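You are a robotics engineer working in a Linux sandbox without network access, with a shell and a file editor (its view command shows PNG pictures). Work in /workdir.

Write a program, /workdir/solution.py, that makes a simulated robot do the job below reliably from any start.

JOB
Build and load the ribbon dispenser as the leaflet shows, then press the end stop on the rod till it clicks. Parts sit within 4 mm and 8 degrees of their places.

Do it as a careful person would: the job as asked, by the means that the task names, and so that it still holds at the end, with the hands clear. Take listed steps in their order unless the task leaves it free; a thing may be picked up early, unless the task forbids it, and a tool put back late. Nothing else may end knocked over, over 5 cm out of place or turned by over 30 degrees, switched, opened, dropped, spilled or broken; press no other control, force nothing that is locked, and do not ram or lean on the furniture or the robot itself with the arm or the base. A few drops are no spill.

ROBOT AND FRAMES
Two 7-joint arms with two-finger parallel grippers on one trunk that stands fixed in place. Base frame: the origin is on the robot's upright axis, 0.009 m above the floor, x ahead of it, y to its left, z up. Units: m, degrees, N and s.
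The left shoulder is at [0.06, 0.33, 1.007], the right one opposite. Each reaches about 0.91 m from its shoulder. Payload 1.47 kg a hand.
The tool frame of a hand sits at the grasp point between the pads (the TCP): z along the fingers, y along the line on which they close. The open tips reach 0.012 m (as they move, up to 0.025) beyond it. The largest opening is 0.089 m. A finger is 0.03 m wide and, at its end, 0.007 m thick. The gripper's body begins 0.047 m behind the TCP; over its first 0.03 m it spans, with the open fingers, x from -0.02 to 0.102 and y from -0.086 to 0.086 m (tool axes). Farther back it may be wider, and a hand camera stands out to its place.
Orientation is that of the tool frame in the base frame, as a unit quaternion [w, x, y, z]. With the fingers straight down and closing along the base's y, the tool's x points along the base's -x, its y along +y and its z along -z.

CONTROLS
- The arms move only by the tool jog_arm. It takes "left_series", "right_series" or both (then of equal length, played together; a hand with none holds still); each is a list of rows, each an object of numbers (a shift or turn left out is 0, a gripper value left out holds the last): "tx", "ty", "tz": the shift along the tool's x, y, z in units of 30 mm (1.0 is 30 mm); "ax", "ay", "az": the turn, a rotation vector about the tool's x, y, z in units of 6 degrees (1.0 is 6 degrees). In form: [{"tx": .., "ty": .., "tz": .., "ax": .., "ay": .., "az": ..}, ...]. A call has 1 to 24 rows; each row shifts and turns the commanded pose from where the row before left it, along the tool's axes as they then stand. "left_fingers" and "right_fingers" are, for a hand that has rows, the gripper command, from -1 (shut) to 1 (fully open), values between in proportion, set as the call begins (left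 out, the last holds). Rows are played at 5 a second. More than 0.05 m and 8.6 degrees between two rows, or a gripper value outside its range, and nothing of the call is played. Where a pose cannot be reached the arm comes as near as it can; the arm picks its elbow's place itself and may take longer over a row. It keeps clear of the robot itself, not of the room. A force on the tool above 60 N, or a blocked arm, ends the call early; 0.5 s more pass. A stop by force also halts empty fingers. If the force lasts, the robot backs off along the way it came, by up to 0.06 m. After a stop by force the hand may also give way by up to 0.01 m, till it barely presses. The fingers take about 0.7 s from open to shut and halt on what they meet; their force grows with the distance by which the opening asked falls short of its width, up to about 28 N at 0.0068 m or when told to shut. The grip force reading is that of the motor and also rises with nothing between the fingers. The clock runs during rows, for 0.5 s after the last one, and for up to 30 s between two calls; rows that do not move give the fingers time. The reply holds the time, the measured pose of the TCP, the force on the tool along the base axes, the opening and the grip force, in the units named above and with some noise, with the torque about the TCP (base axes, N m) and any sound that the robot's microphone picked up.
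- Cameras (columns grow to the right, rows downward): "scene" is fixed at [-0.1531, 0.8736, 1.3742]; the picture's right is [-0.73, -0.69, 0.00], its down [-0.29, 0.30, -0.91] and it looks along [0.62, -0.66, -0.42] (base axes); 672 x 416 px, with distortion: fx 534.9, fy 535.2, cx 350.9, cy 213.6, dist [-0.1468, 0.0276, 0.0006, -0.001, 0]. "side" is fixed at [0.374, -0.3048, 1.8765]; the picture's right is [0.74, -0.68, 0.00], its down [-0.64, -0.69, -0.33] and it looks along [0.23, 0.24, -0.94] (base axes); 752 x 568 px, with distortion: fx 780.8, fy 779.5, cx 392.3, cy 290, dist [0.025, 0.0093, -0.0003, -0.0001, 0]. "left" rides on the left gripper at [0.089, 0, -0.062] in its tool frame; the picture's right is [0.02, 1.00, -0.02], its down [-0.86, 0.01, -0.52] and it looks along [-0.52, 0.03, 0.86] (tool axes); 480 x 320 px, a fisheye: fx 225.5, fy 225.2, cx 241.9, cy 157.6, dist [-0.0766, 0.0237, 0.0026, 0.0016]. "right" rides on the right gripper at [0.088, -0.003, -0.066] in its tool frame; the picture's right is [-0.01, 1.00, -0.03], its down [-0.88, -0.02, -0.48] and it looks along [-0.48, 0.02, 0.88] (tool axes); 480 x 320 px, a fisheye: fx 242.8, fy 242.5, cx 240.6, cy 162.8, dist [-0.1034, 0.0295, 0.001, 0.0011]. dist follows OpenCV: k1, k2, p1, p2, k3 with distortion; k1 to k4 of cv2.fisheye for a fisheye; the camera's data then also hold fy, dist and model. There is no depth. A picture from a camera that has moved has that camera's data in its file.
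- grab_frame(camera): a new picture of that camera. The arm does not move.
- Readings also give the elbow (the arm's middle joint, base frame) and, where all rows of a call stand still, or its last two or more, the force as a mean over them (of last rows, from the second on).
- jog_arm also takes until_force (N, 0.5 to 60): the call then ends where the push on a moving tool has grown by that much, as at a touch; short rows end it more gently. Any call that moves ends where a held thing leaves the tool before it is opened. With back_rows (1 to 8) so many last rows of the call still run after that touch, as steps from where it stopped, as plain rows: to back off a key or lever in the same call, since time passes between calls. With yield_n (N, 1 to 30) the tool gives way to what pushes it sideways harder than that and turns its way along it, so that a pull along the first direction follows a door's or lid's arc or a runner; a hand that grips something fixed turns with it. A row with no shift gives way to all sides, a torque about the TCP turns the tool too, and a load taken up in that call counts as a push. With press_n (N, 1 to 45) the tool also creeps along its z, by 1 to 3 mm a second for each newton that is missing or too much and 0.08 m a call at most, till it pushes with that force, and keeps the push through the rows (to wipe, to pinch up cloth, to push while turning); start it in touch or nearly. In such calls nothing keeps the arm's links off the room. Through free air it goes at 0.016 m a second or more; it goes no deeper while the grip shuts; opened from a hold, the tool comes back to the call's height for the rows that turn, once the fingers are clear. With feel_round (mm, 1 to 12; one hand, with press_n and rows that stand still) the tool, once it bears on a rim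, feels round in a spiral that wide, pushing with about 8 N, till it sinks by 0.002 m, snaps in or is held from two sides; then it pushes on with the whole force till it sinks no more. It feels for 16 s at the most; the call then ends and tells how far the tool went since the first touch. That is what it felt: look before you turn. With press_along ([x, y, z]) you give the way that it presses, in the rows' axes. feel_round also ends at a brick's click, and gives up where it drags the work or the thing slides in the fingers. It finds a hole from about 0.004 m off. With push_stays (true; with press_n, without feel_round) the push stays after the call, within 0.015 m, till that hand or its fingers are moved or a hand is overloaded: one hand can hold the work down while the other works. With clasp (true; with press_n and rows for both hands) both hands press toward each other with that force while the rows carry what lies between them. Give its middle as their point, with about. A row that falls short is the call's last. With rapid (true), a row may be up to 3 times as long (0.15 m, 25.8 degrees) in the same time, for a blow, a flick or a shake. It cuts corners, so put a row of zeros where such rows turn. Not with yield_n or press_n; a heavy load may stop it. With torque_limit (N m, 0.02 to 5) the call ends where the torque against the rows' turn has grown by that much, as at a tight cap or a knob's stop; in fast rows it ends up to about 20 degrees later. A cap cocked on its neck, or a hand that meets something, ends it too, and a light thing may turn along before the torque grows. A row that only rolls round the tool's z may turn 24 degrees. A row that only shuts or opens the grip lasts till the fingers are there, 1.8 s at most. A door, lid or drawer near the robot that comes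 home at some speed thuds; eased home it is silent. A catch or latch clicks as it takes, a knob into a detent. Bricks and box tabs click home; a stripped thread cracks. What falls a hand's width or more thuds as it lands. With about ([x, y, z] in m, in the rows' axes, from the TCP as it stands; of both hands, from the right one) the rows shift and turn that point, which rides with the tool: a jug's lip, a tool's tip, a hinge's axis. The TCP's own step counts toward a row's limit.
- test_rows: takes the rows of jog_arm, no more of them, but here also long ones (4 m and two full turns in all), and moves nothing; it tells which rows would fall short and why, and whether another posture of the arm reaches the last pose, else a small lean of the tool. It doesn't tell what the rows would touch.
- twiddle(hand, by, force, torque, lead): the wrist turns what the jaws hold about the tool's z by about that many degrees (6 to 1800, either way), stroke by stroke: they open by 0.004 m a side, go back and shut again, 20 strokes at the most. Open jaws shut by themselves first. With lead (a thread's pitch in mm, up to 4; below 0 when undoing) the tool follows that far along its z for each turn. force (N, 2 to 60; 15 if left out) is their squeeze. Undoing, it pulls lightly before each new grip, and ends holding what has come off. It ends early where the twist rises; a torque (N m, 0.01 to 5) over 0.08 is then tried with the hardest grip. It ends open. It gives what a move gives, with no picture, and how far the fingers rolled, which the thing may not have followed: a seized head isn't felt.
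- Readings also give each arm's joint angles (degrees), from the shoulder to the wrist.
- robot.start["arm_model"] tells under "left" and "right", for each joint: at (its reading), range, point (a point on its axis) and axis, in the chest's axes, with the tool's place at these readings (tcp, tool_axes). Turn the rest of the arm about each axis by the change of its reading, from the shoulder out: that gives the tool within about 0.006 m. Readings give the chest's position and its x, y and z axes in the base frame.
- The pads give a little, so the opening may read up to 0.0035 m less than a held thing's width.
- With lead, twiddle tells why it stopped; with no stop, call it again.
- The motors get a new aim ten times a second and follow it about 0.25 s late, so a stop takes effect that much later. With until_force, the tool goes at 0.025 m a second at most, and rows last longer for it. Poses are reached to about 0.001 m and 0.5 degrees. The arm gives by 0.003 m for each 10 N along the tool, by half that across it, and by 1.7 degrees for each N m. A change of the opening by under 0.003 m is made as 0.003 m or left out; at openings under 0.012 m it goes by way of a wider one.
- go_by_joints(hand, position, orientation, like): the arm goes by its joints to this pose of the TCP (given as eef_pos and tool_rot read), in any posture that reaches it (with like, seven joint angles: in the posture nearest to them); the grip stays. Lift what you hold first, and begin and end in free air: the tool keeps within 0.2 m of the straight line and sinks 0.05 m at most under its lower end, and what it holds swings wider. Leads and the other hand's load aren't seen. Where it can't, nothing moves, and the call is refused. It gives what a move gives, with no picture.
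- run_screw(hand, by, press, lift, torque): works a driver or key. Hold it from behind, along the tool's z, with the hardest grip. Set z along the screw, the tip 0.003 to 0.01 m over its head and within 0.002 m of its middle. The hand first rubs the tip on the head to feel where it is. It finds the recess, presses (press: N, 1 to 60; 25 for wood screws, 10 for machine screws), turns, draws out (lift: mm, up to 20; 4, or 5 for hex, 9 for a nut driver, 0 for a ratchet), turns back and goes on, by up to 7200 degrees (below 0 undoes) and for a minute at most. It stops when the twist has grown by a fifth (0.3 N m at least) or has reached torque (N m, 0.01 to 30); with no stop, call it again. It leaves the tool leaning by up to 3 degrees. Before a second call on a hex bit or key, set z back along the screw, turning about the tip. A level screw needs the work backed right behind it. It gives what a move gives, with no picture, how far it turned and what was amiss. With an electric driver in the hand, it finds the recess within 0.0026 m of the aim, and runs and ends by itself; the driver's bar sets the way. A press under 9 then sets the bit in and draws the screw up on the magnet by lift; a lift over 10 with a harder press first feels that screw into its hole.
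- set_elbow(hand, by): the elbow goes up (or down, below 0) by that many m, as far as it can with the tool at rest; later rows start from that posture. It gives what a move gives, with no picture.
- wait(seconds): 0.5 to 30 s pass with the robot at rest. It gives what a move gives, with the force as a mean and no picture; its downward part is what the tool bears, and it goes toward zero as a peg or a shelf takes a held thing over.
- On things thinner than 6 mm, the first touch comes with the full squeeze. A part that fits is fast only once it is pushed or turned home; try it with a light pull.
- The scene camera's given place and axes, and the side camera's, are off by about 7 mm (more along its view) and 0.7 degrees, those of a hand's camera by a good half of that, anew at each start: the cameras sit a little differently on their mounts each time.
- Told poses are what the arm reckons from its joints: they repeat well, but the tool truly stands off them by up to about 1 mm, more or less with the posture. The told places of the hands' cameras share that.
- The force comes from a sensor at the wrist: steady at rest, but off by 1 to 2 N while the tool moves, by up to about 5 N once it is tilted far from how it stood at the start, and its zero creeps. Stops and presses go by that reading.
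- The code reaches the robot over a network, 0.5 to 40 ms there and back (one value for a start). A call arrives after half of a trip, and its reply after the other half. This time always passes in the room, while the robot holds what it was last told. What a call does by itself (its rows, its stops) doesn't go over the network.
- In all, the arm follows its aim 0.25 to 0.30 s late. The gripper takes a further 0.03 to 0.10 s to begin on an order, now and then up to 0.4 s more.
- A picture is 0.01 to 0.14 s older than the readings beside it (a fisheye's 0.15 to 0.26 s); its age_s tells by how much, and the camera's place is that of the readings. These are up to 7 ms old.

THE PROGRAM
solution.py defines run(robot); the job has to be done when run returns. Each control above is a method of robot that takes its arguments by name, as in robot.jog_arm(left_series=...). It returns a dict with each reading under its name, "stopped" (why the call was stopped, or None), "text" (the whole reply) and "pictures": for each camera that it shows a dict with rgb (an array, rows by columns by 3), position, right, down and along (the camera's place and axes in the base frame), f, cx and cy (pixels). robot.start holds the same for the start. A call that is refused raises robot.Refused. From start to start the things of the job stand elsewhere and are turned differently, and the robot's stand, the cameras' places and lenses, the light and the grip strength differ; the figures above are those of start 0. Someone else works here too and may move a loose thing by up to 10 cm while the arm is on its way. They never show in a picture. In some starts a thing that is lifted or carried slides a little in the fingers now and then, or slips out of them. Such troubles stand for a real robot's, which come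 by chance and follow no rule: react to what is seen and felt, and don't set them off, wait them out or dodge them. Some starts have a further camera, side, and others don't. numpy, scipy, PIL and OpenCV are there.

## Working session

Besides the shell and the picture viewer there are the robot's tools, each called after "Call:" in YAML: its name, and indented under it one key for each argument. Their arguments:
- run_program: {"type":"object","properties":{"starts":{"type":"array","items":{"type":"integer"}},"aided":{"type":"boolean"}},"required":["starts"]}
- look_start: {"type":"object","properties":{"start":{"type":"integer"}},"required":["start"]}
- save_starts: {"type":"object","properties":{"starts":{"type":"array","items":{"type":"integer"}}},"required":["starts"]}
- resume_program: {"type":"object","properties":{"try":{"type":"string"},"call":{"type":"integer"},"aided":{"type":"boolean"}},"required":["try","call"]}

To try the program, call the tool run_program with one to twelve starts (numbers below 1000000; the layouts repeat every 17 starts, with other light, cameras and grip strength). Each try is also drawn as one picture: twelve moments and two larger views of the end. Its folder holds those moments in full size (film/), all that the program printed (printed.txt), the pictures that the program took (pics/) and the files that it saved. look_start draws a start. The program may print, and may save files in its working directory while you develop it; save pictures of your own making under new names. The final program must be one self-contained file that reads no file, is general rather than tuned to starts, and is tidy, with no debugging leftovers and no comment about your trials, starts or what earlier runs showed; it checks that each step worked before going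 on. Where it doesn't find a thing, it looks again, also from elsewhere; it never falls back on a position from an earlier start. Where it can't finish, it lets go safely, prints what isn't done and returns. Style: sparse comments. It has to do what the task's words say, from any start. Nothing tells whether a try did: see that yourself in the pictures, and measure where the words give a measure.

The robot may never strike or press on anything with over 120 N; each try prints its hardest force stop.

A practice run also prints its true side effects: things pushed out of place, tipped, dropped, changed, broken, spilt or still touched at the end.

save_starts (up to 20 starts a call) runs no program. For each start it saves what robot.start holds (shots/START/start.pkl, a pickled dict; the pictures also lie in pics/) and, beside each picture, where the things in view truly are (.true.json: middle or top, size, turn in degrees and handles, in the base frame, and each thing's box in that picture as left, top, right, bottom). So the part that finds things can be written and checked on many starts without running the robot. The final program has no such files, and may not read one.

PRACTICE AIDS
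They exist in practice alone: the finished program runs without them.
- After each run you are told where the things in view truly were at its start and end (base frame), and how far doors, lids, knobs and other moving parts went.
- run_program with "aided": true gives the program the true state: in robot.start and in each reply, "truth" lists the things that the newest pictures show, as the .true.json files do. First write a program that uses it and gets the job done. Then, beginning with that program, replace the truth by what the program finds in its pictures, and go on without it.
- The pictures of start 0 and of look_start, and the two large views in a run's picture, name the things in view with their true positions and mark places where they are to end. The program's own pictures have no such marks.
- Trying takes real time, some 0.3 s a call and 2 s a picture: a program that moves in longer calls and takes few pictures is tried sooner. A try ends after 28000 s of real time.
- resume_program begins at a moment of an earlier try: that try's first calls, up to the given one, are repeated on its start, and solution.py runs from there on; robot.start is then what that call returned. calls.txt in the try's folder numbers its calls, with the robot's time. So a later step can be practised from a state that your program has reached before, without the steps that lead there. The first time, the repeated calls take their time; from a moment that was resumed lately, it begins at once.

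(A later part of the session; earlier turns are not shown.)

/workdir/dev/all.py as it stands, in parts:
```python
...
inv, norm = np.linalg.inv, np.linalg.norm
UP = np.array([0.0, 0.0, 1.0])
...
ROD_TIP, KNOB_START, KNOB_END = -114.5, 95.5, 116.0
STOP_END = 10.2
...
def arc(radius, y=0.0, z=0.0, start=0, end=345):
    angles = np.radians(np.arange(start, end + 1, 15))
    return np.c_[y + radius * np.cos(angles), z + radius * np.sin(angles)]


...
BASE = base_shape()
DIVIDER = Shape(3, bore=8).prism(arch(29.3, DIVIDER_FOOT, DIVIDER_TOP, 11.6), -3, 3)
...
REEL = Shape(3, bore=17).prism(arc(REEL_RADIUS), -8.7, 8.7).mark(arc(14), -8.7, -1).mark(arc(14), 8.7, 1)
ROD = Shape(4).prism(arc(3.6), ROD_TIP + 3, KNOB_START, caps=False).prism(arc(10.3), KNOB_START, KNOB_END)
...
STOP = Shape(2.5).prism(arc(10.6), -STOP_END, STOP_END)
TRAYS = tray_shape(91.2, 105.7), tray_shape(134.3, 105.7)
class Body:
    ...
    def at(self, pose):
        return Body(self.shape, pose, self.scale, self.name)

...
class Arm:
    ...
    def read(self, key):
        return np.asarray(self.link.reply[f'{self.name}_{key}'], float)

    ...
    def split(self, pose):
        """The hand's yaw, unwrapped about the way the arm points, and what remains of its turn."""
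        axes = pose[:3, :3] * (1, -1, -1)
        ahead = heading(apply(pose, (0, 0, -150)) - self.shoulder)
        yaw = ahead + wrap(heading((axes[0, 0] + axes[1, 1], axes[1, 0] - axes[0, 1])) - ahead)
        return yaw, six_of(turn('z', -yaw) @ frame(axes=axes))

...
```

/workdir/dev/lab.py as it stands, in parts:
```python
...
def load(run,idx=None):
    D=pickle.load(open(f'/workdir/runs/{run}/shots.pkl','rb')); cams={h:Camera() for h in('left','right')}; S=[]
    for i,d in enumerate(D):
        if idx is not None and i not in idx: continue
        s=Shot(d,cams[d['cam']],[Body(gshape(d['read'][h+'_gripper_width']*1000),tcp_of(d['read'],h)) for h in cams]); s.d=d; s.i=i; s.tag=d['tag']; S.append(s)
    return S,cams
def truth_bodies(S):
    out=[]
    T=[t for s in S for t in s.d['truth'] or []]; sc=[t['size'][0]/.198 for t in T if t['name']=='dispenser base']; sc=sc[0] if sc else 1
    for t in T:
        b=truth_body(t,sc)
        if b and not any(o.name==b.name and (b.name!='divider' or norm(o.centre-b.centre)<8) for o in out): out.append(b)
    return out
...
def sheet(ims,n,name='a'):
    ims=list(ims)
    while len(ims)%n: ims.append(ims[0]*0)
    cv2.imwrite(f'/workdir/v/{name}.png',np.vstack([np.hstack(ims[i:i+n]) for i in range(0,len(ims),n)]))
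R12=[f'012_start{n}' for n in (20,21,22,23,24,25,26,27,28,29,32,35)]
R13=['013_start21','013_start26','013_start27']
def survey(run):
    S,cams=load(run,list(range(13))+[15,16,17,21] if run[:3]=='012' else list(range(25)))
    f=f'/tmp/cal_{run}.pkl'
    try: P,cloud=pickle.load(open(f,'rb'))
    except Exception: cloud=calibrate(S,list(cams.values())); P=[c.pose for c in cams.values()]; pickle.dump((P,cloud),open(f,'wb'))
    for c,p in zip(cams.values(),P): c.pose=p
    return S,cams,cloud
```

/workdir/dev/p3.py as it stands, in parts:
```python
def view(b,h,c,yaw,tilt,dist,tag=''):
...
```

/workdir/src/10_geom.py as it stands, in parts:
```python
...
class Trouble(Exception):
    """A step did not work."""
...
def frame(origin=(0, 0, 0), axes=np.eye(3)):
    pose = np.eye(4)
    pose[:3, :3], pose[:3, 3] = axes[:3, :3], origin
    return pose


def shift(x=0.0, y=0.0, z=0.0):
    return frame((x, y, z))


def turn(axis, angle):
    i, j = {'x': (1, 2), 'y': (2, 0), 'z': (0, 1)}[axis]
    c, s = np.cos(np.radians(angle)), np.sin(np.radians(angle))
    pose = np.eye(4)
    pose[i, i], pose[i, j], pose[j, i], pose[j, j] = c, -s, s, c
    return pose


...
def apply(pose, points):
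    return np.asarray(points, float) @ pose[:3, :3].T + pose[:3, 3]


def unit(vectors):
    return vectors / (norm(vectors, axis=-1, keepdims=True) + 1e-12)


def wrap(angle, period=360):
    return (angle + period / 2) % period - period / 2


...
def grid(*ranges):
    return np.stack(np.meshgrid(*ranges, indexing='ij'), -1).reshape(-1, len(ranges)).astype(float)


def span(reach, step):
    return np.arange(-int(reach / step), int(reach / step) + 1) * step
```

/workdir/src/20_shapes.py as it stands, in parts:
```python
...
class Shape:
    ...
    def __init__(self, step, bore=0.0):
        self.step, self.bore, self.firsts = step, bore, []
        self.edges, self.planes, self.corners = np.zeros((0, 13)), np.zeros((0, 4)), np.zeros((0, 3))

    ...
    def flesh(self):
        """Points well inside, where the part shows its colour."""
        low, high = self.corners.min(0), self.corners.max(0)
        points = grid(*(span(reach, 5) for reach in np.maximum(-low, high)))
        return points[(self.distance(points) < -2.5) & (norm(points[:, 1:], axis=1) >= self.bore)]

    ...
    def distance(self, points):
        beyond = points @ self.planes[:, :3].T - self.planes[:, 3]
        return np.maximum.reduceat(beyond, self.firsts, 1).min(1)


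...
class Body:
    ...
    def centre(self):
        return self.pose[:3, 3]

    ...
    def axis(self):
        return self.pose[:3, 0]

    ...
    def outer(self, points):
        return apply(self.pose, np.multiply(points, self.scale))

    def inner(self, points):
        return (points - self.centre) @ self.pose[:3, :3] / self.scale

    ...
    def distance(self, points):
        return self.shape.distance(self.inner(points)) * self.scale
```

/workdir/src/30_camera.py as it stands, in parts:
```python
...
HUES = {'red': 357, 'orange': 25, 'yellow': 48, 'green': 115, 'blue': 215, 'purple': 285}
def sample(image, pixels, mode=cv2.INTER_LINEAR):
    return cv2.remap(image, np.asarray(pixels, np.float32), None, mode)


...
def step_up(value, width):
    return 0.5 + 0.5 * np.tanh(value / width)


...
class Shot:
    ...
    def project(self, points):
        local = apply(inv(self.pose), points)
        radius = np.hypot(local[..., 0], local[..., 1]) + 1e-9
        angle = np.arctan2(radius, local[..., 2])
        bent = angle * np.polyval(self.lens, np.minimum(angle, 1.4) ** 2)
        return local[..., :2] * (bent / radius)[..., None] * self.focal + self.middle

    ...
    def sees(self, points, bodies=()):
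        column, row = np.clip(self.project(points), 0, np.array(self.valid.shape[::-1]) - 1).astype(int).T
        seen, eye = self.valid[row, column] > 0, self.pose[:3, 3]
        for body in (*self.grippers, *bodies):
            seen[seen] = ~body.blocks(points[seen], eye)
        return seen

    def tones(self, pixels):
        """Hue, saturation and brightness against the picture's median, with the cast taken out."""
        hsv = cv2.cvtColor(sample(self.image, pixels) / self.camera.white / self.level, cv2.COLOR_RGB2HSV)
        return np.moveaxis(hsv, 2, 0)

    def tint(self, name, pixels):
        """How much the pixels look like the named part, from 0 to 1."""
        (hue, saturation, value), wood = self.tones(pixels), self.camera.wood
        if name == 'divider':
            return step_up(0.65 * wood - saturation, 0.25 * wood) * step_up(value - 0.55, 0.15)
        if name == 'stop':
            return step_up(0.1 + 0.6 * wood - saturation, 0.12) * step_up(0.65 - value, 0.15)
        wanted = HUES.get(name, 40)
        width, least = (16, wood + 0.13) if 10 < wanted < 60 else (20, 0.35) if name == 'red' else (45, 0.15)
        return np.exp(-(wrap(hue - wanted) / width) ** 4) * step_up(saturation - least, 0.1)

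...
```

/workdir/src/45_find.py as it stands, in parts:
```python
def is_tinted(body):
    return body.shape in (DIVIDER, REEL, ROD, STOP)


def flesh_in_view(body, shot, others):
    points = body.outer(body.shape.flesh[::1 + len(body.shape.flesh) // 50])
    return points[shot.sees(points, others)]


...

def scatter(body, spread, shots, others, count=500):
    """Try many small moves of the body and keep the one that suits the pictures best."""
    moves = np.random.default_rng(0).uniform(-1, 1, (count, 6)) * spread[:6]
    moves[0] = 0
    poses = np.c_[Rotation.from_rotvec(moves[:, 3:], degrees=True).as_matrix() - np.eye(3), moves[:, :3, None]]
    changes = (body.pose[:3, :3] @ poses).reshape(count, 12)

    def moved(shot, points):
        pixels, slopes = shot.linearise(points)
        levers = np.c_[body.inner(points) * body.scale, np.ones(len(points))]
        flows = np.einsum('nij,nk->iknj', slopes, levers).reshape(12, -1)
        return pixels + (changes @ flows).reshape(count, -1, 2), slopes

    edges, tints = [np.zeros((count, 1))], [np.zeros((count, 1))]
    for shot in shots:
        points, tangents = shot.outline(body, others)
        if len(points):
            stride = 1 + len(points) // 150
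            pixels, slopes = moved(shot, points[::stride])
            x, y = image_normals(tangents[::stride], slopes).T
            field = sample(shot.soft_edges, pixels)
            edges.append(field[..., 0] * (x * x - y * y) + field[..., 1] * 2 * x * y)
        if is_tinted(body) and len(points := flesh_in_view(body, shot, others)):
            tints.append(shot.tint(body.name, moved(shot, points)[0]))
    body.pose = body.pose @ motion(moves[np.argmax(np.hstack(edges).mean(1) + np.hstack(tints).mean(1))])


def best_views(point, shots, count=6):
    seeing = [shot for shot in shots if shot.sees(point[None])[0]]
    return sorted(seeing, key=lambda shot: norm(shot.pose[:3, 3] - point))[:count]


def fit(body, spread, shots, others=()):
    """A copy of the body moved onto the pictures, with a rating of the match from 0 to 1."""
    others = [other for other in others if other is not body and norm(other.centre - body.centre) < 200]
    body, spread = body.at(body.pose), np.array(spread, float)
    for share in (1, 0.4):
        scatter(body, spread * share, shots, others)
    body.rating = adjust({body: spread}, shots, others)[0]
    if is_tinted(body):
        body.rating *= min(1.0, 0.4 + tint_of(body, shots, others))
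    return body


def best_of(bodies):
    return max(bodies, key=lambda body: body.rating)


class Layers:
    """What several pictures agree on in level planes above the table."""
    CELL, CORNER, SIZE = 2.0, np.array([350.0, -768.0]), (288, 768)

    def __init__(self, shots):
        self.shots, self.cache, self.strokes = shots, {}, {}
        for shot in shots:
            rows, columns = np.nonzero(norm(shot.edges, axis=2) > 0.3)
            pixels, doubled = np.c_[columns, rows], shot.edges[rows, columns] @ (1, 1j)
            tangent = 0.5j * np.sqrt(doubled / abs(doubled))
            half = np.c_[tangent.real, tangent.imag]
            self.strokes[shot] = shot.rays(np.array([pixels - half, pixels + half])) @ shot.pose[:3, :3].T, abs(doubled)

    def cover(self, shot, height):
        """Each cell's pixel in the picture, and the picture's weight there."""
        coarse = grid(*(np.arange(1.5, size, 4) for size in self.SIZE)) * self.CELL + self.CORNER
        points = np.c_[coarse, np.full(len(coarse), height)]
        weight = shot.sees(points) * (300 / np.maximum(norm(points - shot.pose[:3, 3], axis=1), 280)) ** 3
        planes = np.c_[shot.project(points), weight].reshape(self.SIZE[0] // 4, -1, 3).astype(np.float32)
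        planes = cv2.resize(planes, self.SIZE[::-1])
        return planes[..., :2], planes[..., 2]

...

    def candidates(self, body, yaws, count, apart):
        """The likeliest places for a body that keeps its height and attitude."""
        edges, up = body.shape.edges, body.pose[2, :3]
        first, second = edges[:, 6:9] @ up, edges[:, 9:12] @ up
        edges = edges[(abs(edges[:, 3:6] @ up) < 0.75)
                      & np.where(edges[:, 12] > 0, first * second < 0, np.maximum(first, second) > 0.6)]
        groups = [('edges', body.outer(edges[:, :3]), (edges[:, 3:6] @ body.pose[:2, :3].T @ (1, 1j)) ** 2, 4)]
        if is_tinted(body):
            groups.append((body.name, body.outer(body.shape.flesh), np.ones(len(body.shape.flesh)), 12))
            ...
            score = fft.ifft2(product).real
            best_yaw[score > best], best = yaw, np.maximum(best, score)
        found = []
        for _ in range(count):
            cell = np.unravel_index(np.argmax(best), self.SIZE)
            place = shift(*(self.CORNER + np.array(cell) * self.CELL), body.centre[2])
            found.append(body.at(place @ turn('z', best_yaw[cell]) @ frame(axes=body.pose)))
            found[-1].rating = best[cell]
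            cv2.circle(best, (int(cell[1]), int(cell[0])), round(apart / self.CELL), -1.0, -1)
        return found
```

```bash
cd /workdir; python - <<'E'
s=open('src/45_find.py').read()
s=s.replace('''    CELL, CORNER, SIZE = 2.0, np.array([350.0, -768.0]), (288, 768)

    def __init__(self, shots):
        self.shots, self.cache, self.strokes = shots, {}, {}
''','''    CELL = 2.0

    def __init__(self, shots, around=None):
        middle, self.size = ((640, 0), (288, 768)) if around is None else (around[:2], (192, 192))
        self.corner = middle - np.multiply(self.size, self.CELL / 2)
        self.shots, self.cache, self.strokes = shots, {}, {}
''').replace('self.SIZE','self.size').replace('self.CORNER','self.corner')
open('src/45_find.py','w').write(s)
E
cat > src/50_scene.py <<'E'
# ---------------------------------------------------------------- the scene

SHAPES = {'base': BASE, 'divider': DIVIDER, 'rod': ROD, 'stop': STOP, **dict.fromkeys(HUES, REEL)}
UPRIGHT = {BASE: (0, 3), DIVIDER: (31.7, 6), REEL: (30, 12), ROD: (18, 1.5), STOP: (16, 20)}
SPREAD = {BASE: (4, 4, 3, 0, 0, 2), DIVIDER: (2, 4, 3, 1, 2, 5), REEL: (4, 4, 4, 0, 4, 12),
          ROD: (6, 3, 7, 0, 4, 1.5), STOP: (4, 4, 6, 0, 5, 30)}


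class Scene:
    """Where the table, the leaflet and the things are."""

    def __init__(self, cloud, shots):
        x, y, z = cloud.T
        low = (abs(x - 630) < 190) & (abs(y) < 650) & (abs(z - 730) < 130)
        if low.sum() < 10:
            raise Trouble('the table was not found')
        self.table, self.scale, self.parts, self.trays = np.percentile(z[low], 25) - 3, 1.0, [], []
        layers = Layers(shots)
        self.base = self.largest(layers, BASE, (4, 4, 6, 0, 0, 2, 3), (0.95, 1, 1.05))
        self.table, self.scale, self.base.name = self.base.centre[2], self.base.scale, 'base'
        self.trays = [self.largest(layers, shape, (4, 4, 1, 0, 0, 2, 1), [self.scale]) for shape in TRAYS]
        self.leaflet = self.find_leaflet(cloud)

    @property
    def bodies(self):
        return [self.base, *self.trays, *self.parts]

    def named(self, name):
        return [part for part in self.parts if part.name == name]

    def largest(self, layers, shape, spread, scales):
        found = []
        for scale in scales:
            for guess in layers.candidates(Body(shape, shift(z=self.table), scale), range(0, 180, 3), 2, 15):
                found.append(fit(guess, spread, best_views(guess.centre, layers.shots)))
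                found[-1].rating *= guess.rating
        return best_of(found)

    def find_leaflet(self, cloud):
        """The points of the plane that leans back behind the work."""
        points = cloud[(abs(cloud[:, 0] - 980) < 250) & (abs(cloud[:, 2] - self.table - 170) < 150)]
        points, best = points[abs(points[:, 1]) < 750], cloud[:0]
        for a, b, c in np.random.default_rng(0).choice(points, (400, 3)) if len(points) else ():
            normal = unit(np.cross(b - a, c - a))
            near = points[abs((points - a) @ normal) < 4]
            if abs(normal[0]) > 0.4 and len(near) > len(best):
                best = near
        return best

    def learn_colours(self, shots):
        """Take each camera's white from the leaflet's paper and its wood colour from the trays."""
        floor = np.vstack([tray.outer(grid(span(75, 15), span(90, 15), [6])) for tray in self.trays])
        for camera in {shot.camera for shot in shots}:
            own = [shot for shot in shots if shot.camera is camera]
            paper = np.vstack([sample(cv2.dilate(shot.image, np.ones((7, 7))), shot.project(self.leaflet[None]))[0]
                               [shot.sees(self.leaflet)] for shot in own])
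            if len(paper):
                camera.white = np.median(paper / paper.mean(1, keepdims=True), 0)
            wood = np.hstack([shot.tones(shot.project(floor[None]))[1, 0, shot.sees(floor)] for shot in own])
            camera.wood = max(0.18, float(np.median(wood)))

    def search(self, name, layers, count=1, fallen=False):
        """Matches for the named part that overlap no known part, the best first."""
        shape = SHAPES[name]
        height, step = UPRIGHT[shape]
        stances = [(shift(z=self.table + height * self.scale), np.arange(0, 180, step), SPREAD[shape])]
        if fallen and shape in (DIVIDER, REEL, STOP):
            flat = shift(z=self.table + 3 + shape.corners[:, 0].max()) @ turn('y', 90)
            stances.append((flat, range(0, 360, 10) if shape is DIVIDER else [0], (6, 4, 4, 6, 12, 12)))
        matches = []
        for pose, yaws, spread in stances:
            guesses = layers.candidates(Body(shape, pose, self.scale, name), yaws, 2 * count + 1, 14)
            for guess in guesses:
                if guess.rating > 0.6 * guesses[count - 1].rating:
                    shots = best_views(guess.centre, layers.shots)
                    spins = {ROD: (0, 180), STOP: (0, 60, 120)}.get(shape, [0])
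                    matches.append(best_of([fit(guess.at(guess.pose @ turn('z', spin)), spread, shots, self.parts)
                                            for spin in spins]))
                    matches[-1].g = guess.rating
        kept = []
        for match in sorted(matches, key=lambda match: -match.rating):
            if not any(overlap(match, other) for other in self.parts + kept):
                kept.append(match)
        return kept


def overlap(body, other):
    return (other.distance(body.outer(body.shape.flesh)) < 1).mean() > 0.2


E
cat >> dev/lab.py <<'E'
def scene_of(run):
    S,cams,cloud=survey(run); f=f'/tmp/sc_{run}.pkl'
    try:
        d=pickle.load(open(f,'rb')); sc=Scene.__new__(Scene); sc.parts=[]; sc.base=Body(BASE,*d[0],'base'); sc.trays=[Body(s,*x) for s,x in zip(TRAYS,d[1:])]; sc.table=sc.base.centre[2]; sc.scale=sc.base.scale; sc.leaflet=sc.find_leaflet(cloud)
    except FileNotFoundError:
        sc=Scene(cloud,[s for s in S if s.tag=='survey']); pickle.dump([(b.pose,b.scale) for b in sc.bodies],open(f,'wb'))
    sc.learn_colours(S); return S,cams,sc
E
cat > /tmp/a.py <<'E'
exec(open('/workdir/dev/lab.py').read())
for run in (R12+R13)[int(sys.argv[1])::2]:
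    S,cams,sc=scene_of(run); B=truth_bodies(S); t=time.time(); out=f'{run[1:3]}_{run[-2:]} wood {np.array([c.wood for c in cams.values()])}'
    for tray,cam,names in ((sc.trays[0],cams['left'],list(HUES)),(sc.trays[1],cams['right'],['divider','rod','stop'])):
        Ly=Layers(best_views(tray.centre,[s for s in S if s.camera is cam and (s.i!=15 or run[2]=='3')]),tray.centre); out+='\n   '
        for n in names:
            k=5 if n=='divider' else 1; M=sc.search(n,Ly,k); sc.parts+=M[:k]
            out+=n[:3]+' '+' '.join(f'{m.g*100:.0f}/{m.rating*100:.0f}/{min(norm(b.centre-m.centre) for b in B if b.name==n):.1f}' for m in M[:k+1])+'; '
    print(out,round(time.time()-t),'s')
E
cat > dev/two.sh <<'E'
export OMP_NUM_THREADS=1 OPENBLAS_NUM_THREADS=1; python $1 0 > /tmp/o0 2>&1 & python $1 1; wait; cat /tmp/o0
E
bash dev/two.sh /tmp/a.py
```

```text
12_21 wood [0.29 0.34]
   red 79/66/2.7 53/27/105.4; ora 98/56/1.4; yel 112/54/0.9; gre 112/68/1.6; blu 102/66/1.9; pur 103/64/1.2; 
   div 113/68/1.5 84/68/1.5 117/68/1.4 108/65/1.3 114/64/1.3; rod 104/72/1.8; sto 93/68/1.2;  3 s
12_23 wood [0.3  0.39]
   red 80/57/4.1 52/26/52.0; ora 97/53/3.3; yel 104/64/2.3; gre 114/66/4.1; blu 111/60/3.4; pur 77/62/5.9; 
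   div 92/57/6.7 94/56/7.8 76/55/9.9 93/54/8.6 72/51/9.1 64/23/81.4; rod 92/58/19.3; sto 69/52/3.7;  4 s
12_25 wood [0.28 0.25]
   red 88/65/1.3 53/26/50.4; ora 96/61/1.9; yel 94/59/1.1; gre 98/64/1.5; blu 117/65/1.4; pur 107/67/1.5; 
   div 120/59/3.4 102/55/3.6 99/55/4.0 117/52/3.3 104/49/3.3; rod 95/58/19.4; sto 98/64/1.7;  3 s
12_27 wood [0.31 0.27]
   red 95/63/1.9; ora 96/55/2.1; yel 51/53/2.1 44/28/52.9; gre 81/57/2.4; blu 81/67/0.6; pur 80/65/2.0; 
   div 97/61/5.0 102/59/4.8 73/57/5.1 83/56/4.2 79/39/116.4; rod 89/53/15.0; sto 63/60/2.4 45/34/169.2;  4 s
12_29 wood [0.3  0.35]
   red 100/67/1.9; ora 96/70/2.1; yel 94/72/2.4; gre 107/62/2.3; blu 106/65/2.0; pur 119/64/1.0; 
   div 99/72/3.6 122/70/3.7 120/65/2.7 106/64/3.8 114/64/2.6; rod 117/68/3.0; sto 70/58/1.3;  3 s
12_35 wood [0.22 0.19]
   red 90/57/3.4; ora 87/59/4.9; yel 93/53/3.8; gre 93/55/4.4; blu 110/53/5.0; pur 91/58/5.7; 
   div 104/68/2.5 96/64/2.4 115/61/2.5 116/61/1.9 106/60/2.2; rod 97/61/3.1 98/58/20.4; sto 93/71/1.3;  4 s
13_26 wood [0.37 0.3 ]
   red 101/83/0.4; ora 102/79/0.2; yel 115/59/0.6; gre 118/75/0.3; blu 99/71/1.5; pur 113/74/0.9; 
   div 94/73/0.8 111/72/1.1 103/71/0.8 87/70/0.8 105/69/1.0; rod 111/66/6.6; sto 92/70/0.9;  4 s
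12_20 wood [0.23 0.21]
   red 90/61/3.1 55/41/103.2; ora 101/65/2.1; yel 110/65/1.8; gre 101/67/2.7; blu 106/66/2.8; pur 100/63/2.2; 
   div 115/59/3.8 113/56/2.7 81/56/4.8 113/51/4.0 91/48/5.6; rod 109/61/14.2; sto 83/59/2.3;  3 s
12_22 wood [0.36 0.37]
   red 100/61/2.6; ora 95/63/4.0; yel 100/60/3.4; gre 84/60/4.3; blu 95/65/2.9; pur 101/67/2.2; 
   div 125/67/4.0 126/63/5.0 104/60/4.3 97/52/1.0; rod 115/65/3.0; sto 64/53/2.2 44/31/152.5;  4 s
12_24 wood [0.22 0.21]
   red 97/69/0.8; ora 92/64/1.6; yel 95/64/1.0; gre 104/64/1.4; blu 116/71/1.0; pur 107/64/1.5; 
   div 107/56/4.6 122/51/1.5 112/48/8.4 123/47/1.9 120/45/2.2 111/34/124.9; rod 98/59/16.5; sto 79/57/2.3;  3 s
12_26 wood [0.36 0.3 ]
   red 91/67/1.5 59/26/116.3; ora 80/60/1.6 59/26/115.7; yel 109/58/1.1; gre 103/66/0.7; blu 107/64/2.1; pur 118/65/2.0; 
   div 85/61/1.0 92/60/0.6 107/60/1.0 109/55/5.4 115/55/3.3; rod 99/64/0.8; sto 93/59/2.0;  4 s
12_28 wood [0.31 0.28]
   red 99/56/3.1; ora 112/62/3.9; yel 105/53/2.8; gre 89/60/2.6; blu 104/70/3.1; pur 92/68/3.0; 
   div 130/68/2.8 95/66/2.7 132/66/2.6 99/64/1.2 120/64/2.9; rod 106/60/16.9; sto 73/60/1.4 50/32/183.2;  4 s
12_32 wood [0.24 0.22]
   red 94/63/2.9 59/25/51.9; ora 95/68/3.6; yel 100/58/2.0; gre 95/63/2.7 59/25/120.4; blu 94/67/3.4 61/30/107.3; pur 120/62/2.3; 
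   div 90/58/5.4 90/58/5.9 92/57/5.8 110/53/5.7 87/51/5.9 74/24/84.5; rod 108/62/19.2; sto 97/53/5.6;  4 s
13_21 wood [0.3  0.36]
   red 85/71/1.1 57/28/105.1; ora 111/60/1.0; yel 104/56/1.8; gre 109/69/0.7; blu 110/71/0.8; pur 95/75/0.5; 
   div 99/73/0.5 99/72/0.9 123/71/0.2 101/71/0.9 80/68/0.8; rod 101/73/1.8; sto 85/67/1.1;  3 s
13_27 wood [0.32 0.3 ]
   red 101/69/0.8; ora 105/65/0.9; yel 89/63/1.0; gre 96/66/0.6; blu 103/72/0.6; pur 88/76/1.0; 
   div 120/70/0.7 86/64/1.5 107/63/1.5 89/62/1.1 92/62/1.5 83/31/124.8; rod 95/58/9.5; sto 81/58/2.0;  4 s
```

```bash
cd /workdir; python - <<'E'
s=open('src/45_find.py').read()
a=s.index('def is_tinted'); b=s.index('def scatter')
s=s[:a]+'''def patches(body):
    """The body's coloured portions: the name of each one's look, and points within it."""
    if body.shape is ROD:
        knob = ROD.flesh[:, 0] > KNOB_START
        return [('rod', body.outer(ROD.flesh[~knob])), ('knob', body.outer(ROD.flesh[knob]))]
    return [(body.name, body.outer(body.shape.flesh))] if body.shape in (DIVIDER, REEL, STOP) else []


def patches_in_view(body, shot, others):
    for name, points in patches(body):
        points = points[::1 + len(points) // 50]
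        points = points[shot.sees(points, others)]
        if len(points):
            yield name, points


def tint_of(body, shots, others):
    tints = [shot.tint(name, shot.project(points[None]))[0]
             for shot in shots for name, points in patches_in_view(body, shot, others)]
    return np.concatenate([[0], *tints]).mean()


'''+s[b:]
s=s.replace('''        if is_tinted(body) and len(points := flesh_in_view(body, shot, others)):
            tints.append(shot.tint(body.name, moved(shot, points)[0]))
''','''        tints += [shot.tint(name, moved(shot, points)[0]) for name, points in patches_in_view(body, shot, others)]
''')
s=s.replace('''    if is_tinted(body):
        body.rating''','''    if patches(body):
        body.rating''')
s=s.replace('''        if is_tinted(body):
            groups.append((body.name, body.outer(body.shape.flesh), np.ones(len(body.shape.flesh)), 12))
''','''        groups += [(name, points, np.ones(len(points)), 12) for name, points in patches(body)]
''')
s=s.replace('''            cv2.circle(best, (int(cell[1]), int(cell[0])), round(apart / self.CELL), -1.0, -1)
''','''            for point in np.vstack([place[:3, 3], *(points for _, points in patches(found[-1]))]):
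                cv2.circle(best, ((point[:2] - self.corner) / self.CELL).astype(int)[::-1].tolist(), 5, -1.0, -1)
''').replace('yaws, count, apart)','yaws, count)')
open('src/45_find.py','w').write(s)
s=open('src/30_camera.py').read()
s=s.replace('''        wanted = HUES''','''        if name == 'knob':
            return step_up(saturation - 0.15, 0.1) * step_up(0.8 - value, 0.15) * np.exp(-(wrap(hue - 8) / 22) ** 4)
        wanted = HUES''')
open('src/30_camera.py','w').write(s)
s=open('src/50_scene.py').read()
s=s.replace('range(0, 180, 3), 2, 15)','range(0, 180, 3), 2)').replace('2 * count + 1, 14)','count + 3)')
s=s.replace('np.arange(0, 180, step)','np.arange(0, 360 if shape is ROD else 180, step)').replace("spins = {ROD: (0, 180), STOP: (0, 60, 120)}.get(shape, [0])","spins = (0, 60, 120) if shape is STOP else [0]")
open('src/50_scene.py','w').write(s)
E
sed -i 's/for tray,cam,names in ((sc.trays\[0\],cams\[.left.\],list(HUES)),\(.*\)):$/for tray,cam,names in (\1,):/; s/out+=.\\n   .$/out+=" "/' /tmp/a.py; bash dev/two.sh /tmp/a.py
cat > /tmp/b.py <<'E'
exec(open('/workdir/dev/lab.py').read())
ims=[]
for run in R13+R12[:3]:
    S,cams,sc=scene_of(run); P=sc.leaflet; c=P.mean(0); n=np.linalg.svd(P-c,full_matrices=False)[2][2]; n*=-np.sign(n[0]); r=unit(np.cross(UP,n)); u=np.cross(n,r)
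    c=c+u*(sc.table-c[2])/u[2]; print(len(P),c,n,np.percentile((P-c)@r,[1,99]),np.percentile((P-c)@u,[1,99]))
    G=c+np.arange(-300,300,.94)[None,:,None]*r+np.arange(340,0,-.94)[:,None,None]*u
    s=[s for s in S if s.tag=='leaflet'][-2 if run[2]=='3' else -1]; ims.append(sample(s.rgb,s.project(G),cv2.INTER_CUBIC)[:,:,::-1])
sheet(ims,3)
E
python /tmp/b.py
```

```text
12_21 wood [0.29 0.34] div 113/68/1.5 84/68/1.5 117/68/1.4 108/65/1.3 114/64/1.3 62/26/31.1; rod 147/72/1.8; sto 93/68/1.2;  1 s
12_23 wood [0.3  0.39] div 92/57/6.7 94/56/7.8 76/55/9.9 93/54/8.6 72/51/9.1 62/25/143.7; rod 157/63/3.7; sto 69/52/3.7;  1 s
12_25 wood [0.28 0.25] div 120/59/3.4 102/55/3.6 99/55/4.0 117/52/3.3 104/49/3.3 62/23/33.8; rod 143/63/1.7; sto 98/64/1.7;  1 s
12_27 wood [0.31 0.27] div 97/61/5.0 102/59/4.8 73/57/5.1 83/56/4.2 87/37/126.1 61/30/117.4; rod 159/61/2.5; sto 63/60/2.4 45/34/169.2;  1 s
12_29 wood [0.3  0.35] div 99/72/3.6 122/70/3.7 120/65/2.7 106/64/3.8 114/64/2.6; rod 184/70/1.8; sto 70/58/1.3;  1 s
12_35 wood [0.22 0.19] div 104/68/2.5 96/64/2.4 115/61/2.5 116/61/1.9 106/60/2.2 74/28/40.2; rod 173/71/4.8; sto 93/71/1.3;  1 s
13_26 wood [0.37 0.3 ] div 94/73/0.8 111/72/1.1 103/71/0.8 87/70/0.8 105/69/1.0 58/16/73.8; rod 180/74/2.1; sto 92/70/0.9;  1 s
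12_20 wood [0.23 0.21] div 115/59/3.8 113/56/2.7 81/56/4.8 113/51/4.0 91/48/5.6 66/28/35.3; rod 180/70/3.4; sto 83/59/2.3;  1 s
12_22 wood [0.36 0.37] div 125/67/4.0 126/63/5.0 104/60/4.3 97/52/1.0 72/47/3.8 58/14/70.1; rod 149/66/3.0; sto 64/53/2.2 44/31/152.5;  2 s
12_24 wood [0.22 0.21] div 107/56/4.6 122/51/1.5 112/48/8.4 123/47/1.9 120/45/2.2 111/34/124.9; rod 169/67/2.5; sto 79/57/2.3;  1 s
12_26 wood [0.36 0.3 ] div 85/61/1.0 92/60/0.6 107/60/1.0 109/55/5.4 115/55/3.3 54/25/40.1; rod 142/63/1.4; sto 93/59/2.0;  1 s
12_28 wood [0.31 0.28] div 130/68/2.8 95/66/2.7 132/66/2.6 99/64/1.2 120/64/2.9 66/44/5.2; rod 190/65/2.8; sto 73/60/1.4;  2 s
12_32 wood [0.24 0.22] div 90/58/5.4 90/58/5.9 92/57/5.8 110/53/5.7 87/51/5.9 74/24/84.5; rod 186/61/1.0; sto 97/53/5.6;  2 s
13_21 wood [0.3  0.36] div 99/73/0.5 99/72/0.9 123/71/0.2 101/71/0.9 80/68/0.8 56/20/55.2; rod 133/73/1.8; sto 85/67/1.1;  1 s
13_27 wood [0.32 0.3 ] div 120/70/0.7 86/64/1.5 107/63/1.5 89/62/1.1 92/62/1.5 83/31/124.8; rod 174/64/2.8; sto 81/58/2.0;  1 s
3034 [ 862.63 -204.61  710.98] [-0.87  0.05  0.5 ] [-191.1   195.68] [ 25.59 268.79]
3897 [ 855.84 -325.63  725.95] [-0.86  0.1   0.5 ] [-177.53  209.58] [ 24.78 288.01]
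4269 [813.08 313.57 717.82] [-0.87 -0.01  0.5 ] [-219.02  160.  ] [ 26.   290.65]
1120 [882.69  21.32 725.49] [-0.86 -0.05  0.51] [-206.67  178.84] [ 23.09 254.54]
813 [ 861.68 -224.92  712.2 ] [-0.86  0.05  0.5 ] [-208.52  175.56] [ 24.86 217.71]
734 [829.15 -88.35 728.1 ] [-0.86  0.08  0.5 ] [-218.52  164.61] [ 23.28 211.68]
```

View /workdir/v/a.png

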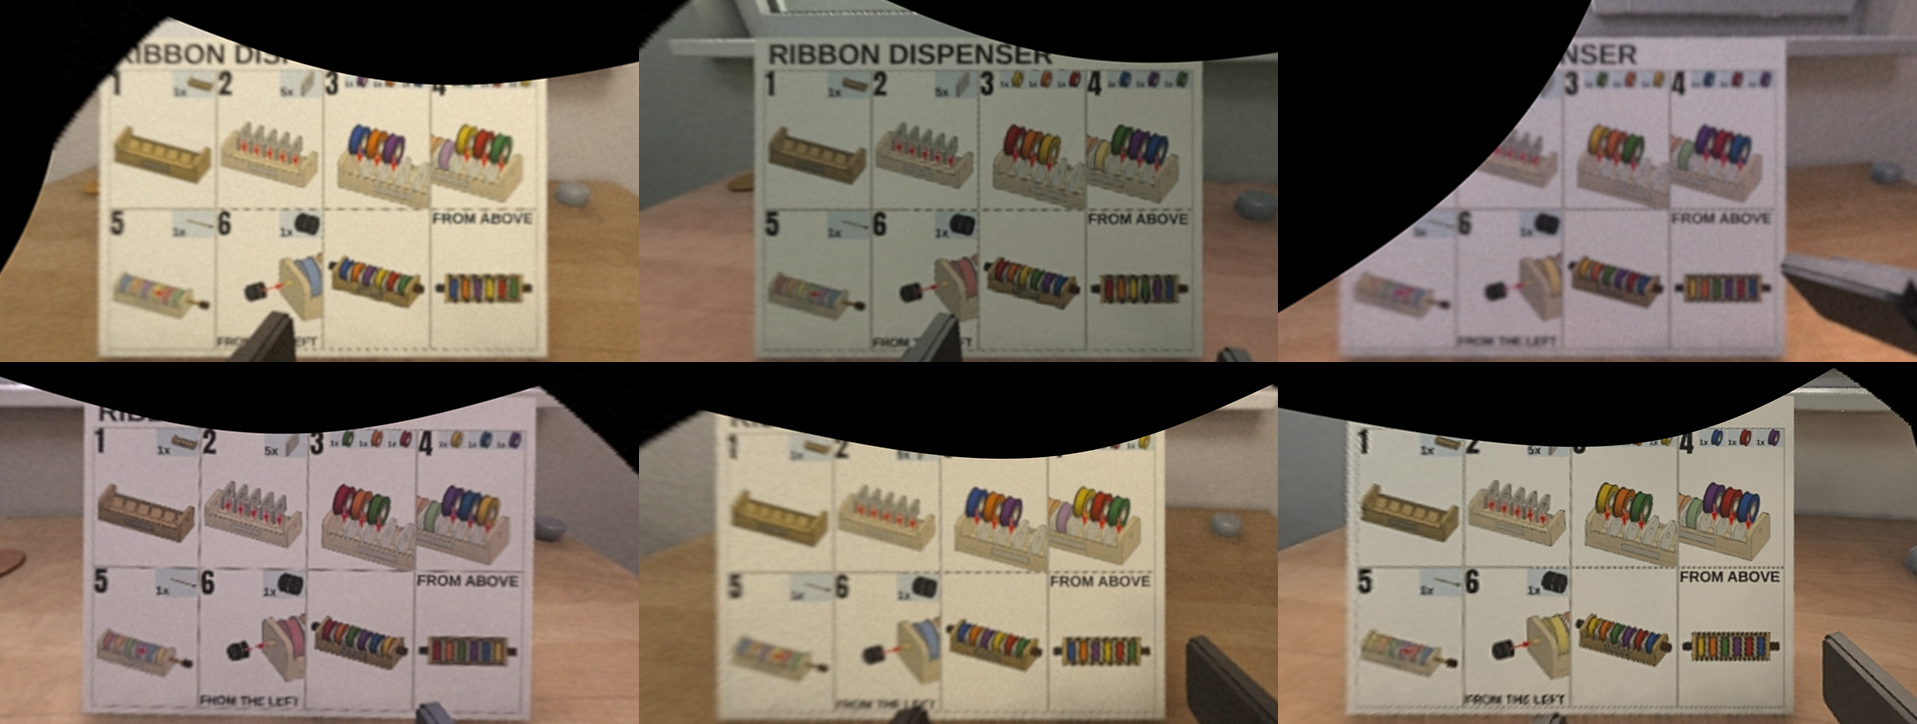

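```bash
cd /workdir; cat > src/55_read.py <<'E'
def leaflet_frame(points, table):
    """Origin on the lower edge, x to the reader's right, y up the page, z toward the reader."""
    middle = np.percentile(points, (2, 98), axis=0).mean(0)
    normal = np.linalg.svd(points - points.mean(0), full_matrices=False)[2][2]
    normal *= -np.sign(normal[0])
    right = unit(np.cross(UP, normal))
    up = np.cross(normal, right)
    middle -= normal * (normal @ (middle - points.mean(0)))
    return frame(middle + up * (table - middle[2]) / up[2], np.c_[right, up, normal])


def name_hues(hues):
    _, columns = linear_sum_assignment(wrap(np.subtract.outer(hues, list(HUES.values()))) ** 2)
    return [list(HUES)[column] for column in columns]


def mean_hue(hues, weights):
    return np.angle((weights * np.exp(1j * np.radians(hues))).sum(-1), deg=True)


def read_order(page, shots):
    """The reels' colours from left to right, and whether the leaflet's drawings agree on them."""
    points = apply(page, grid(np.arange(0, 300, 1.5), span(330, 1.5), [0])[:, (1, 0, 2)])
    total, weights = 0.0, 1e-9
    for shot in best_views(apply(page, (100, 100, 0)), shots):
        way = points - shot.pose[:3, 3]
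        weight = (shot.sees(points) * (way @ page[:3, 2] * 300 / (way ** 2).sum(1)) ** 6).reshape(200, -1, 1)
        picture = sample(shot.rgb, shot.project(points).reshape(200, -1, 2)) / shot.camera.white
        total, weights = total + picture * weight, weights + weight
    mosaic = cv2.GaussianBlur((total / weights).astype(np.float32), (0, 0), 0.8, sigmaY=2)
    hue, saturation, _ = cv2.split(cv2.cvtColor(mosaic, cv2.COLOR_RGB2HSV))

    # The reels in the view from above, in the finished view and in the two loading steps.
    slots = np.arange(6)
    drawings = np.array([np.c_[(slots - 2.5) * 11.1, 0 * slots], np.c_[slots * 11.3 - 131, 21 - slots * 1.7],
                         np.c_[slots % 3 * 15.8 + slots // 3 * 100 - 120, 143 - slots % 3 * 4.2]]) / 1.5
    anchors = grid(np.arange(hue.shape[1]), np.arange(20, 80))
    spots = np.vstack([anchors[:, None] + drawings.reshape(-1, 2) * size for size in (0.94, 0.97, 1, 1.03, 1.06)])
    score = np.zeros(len(spots))
    for wanted in HUES.values():
        look = np.exp(-(wrap(hue - wanted) / (40 if 100 < wanted < 300 else 16)) ** 2) * np.minimum(saturation, 0.6)
        seen = np.vstack([sample(look, some) for some in np.split(spots, 5)])
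        score += seen.reshape(-1, 3, 6).sum(1).max(1)
    hues, strengths = (sample(plane, spots[np.argmax(score)].reshape(3, 6, 2)) for plane in (hue, saturation))
    order = name_hues(mean_hue(hues.T, strengths.T))
    return order, sum(name_hues(row) == order for row in hues) >= 2


def contrast(body, shots, facing, dark, light, others):
    """By what share the points `dark` on a face are darker than `light`; None if it is not in view."""
    total = weights = 0.0
    points = body.outer(np.vstack([dark, light]))
    for shot in shots:
        way = body.inner(shot.pose[:3, 3]) - dark.mean(0)
        if unit(way) @ facing > 0.35 and norm(way) < 400 and shot.sees(points, others).mean() > 0.95:
            value = sample(shot.image, shot.project(points[None]))[0].mean(1)
            weight = (way @ facing / (way @ way)) ** 4
            total += weight * (1 - value[:len(dark)].mean() / value[len(dark):].mean())
            weights += weight
    return total / weights if weights else None


def label_contrast(base, side, shots, others):
    heights = np.arange(17, 22)
    return contrast(base, shots, (0, side, 0), grid(span(22, 1), [side * 35.5], heights),
                    grid((-31, -29, 29, 31), [side * 35.5], heights), others)


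def hole_contrast(stop, end, shots, others):
    dark, light = (np.c_[np.full(24, end * STOP_END), arc(radius)] for radius in (1.5, 7))
    return contrast(stop, shots, (end, 0, 0), dark, light, others)


E
cat > /tmp/b.py <<'E'
exec(open('/workdir/dev/lab.py').read())
f=lambda x:None if x is None else round(float(x),2)
for run in (R12+R13)[int(sys.argv[1])::2]:
    S,cams,sc=scene_of(run); t=time.time(); o=read_order(leaflet_frame(sc.leaflet,sc.table),S); t=time.time()-t
    tb={b.name:b for b in truth_bodies(S)}; b=sc.base
    if b.axis@tb['base'].axis<0: b.pose=b.pose@turn('z',180)
    S2,c2=load(run,[12,14,16,17,18,19,20] if run[2]=='2' else range(12,25))
    for h in cams: c2[h].pose,c2[h].white,c2[h].wood=cams[h].pose,cams[h].white,cams[h].wood
    V=best_views(tb['stop'].centre,S2,4); st=tb['stop'].at(frame(tb['stop'].centre,tb['divider tray'].pose))
    H=[[f(hole_contrast(fit(st,(4,4,1,0,0,5),[s]),e,[s],())) for s in V] for e in(1,-1)]
    print(run[1:3],run[-2:],''.join(c[0] for c in o[0]),o[1],round(t,1),'label',[f(label_contrast(b,k,S+S2,sc.trays)) for k in(-1,1)],'hole',[[x for x in h if x is not None] for h in H])
E
bash dev/two.sh /tmp/b.py
```

```text
12 21 bopyrg True 0.6 label [0.16, 0.01] hole [[-0.06], []]
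12 23 roygpb True 0.6 label [None, 0.02] hole [[], [0.38]]
12 25 bogyrp True 0.5 label [None, None] hole [[0.02], []]
12 27 yogprb True 0.6 label [0.29, 0.0] hole [[-0.04], [0.72]]
12 29 robgyp True 0.4 label [None, 0.02] hole [[], [-0.09, 0.08]]
12 35 yogprb True 0.5 label [0.22, None] hole [[], [-0.07, 0.09]]
13 26 roygpb True 0.6 label [0.31, 0.05] hole [[0.01], [0.42]]
12 20 rogpby True 0.6 label [0.24, 0.01] hole [[0.61], []]
12 22 yogprb True 0.5 label [0.35, 0.02] hole [[0.6, 0.85], []]
12 24 bopyrg True 0.5 label [0.31, -0.01] hole [[], [-0.04]]
12 26 roygpb False 0.4 label [0.26, 0.04] hole [[-0.09, -0.01], [0.72]]
12 28 gobpry True 0.5 label [0.36, 0.0] hole [[0.71], []]
12 32 roygpb True 0.5 label [0.14, None] hole [[0.81, 0.78], []]
13 21 bopyrg True 0.6 label [None, 0.03] hole [[0.09], [0.74]]
13 27 yogprb True 0.6 label [0.32, 0.01] hole [[0.02], [0.6]]
```

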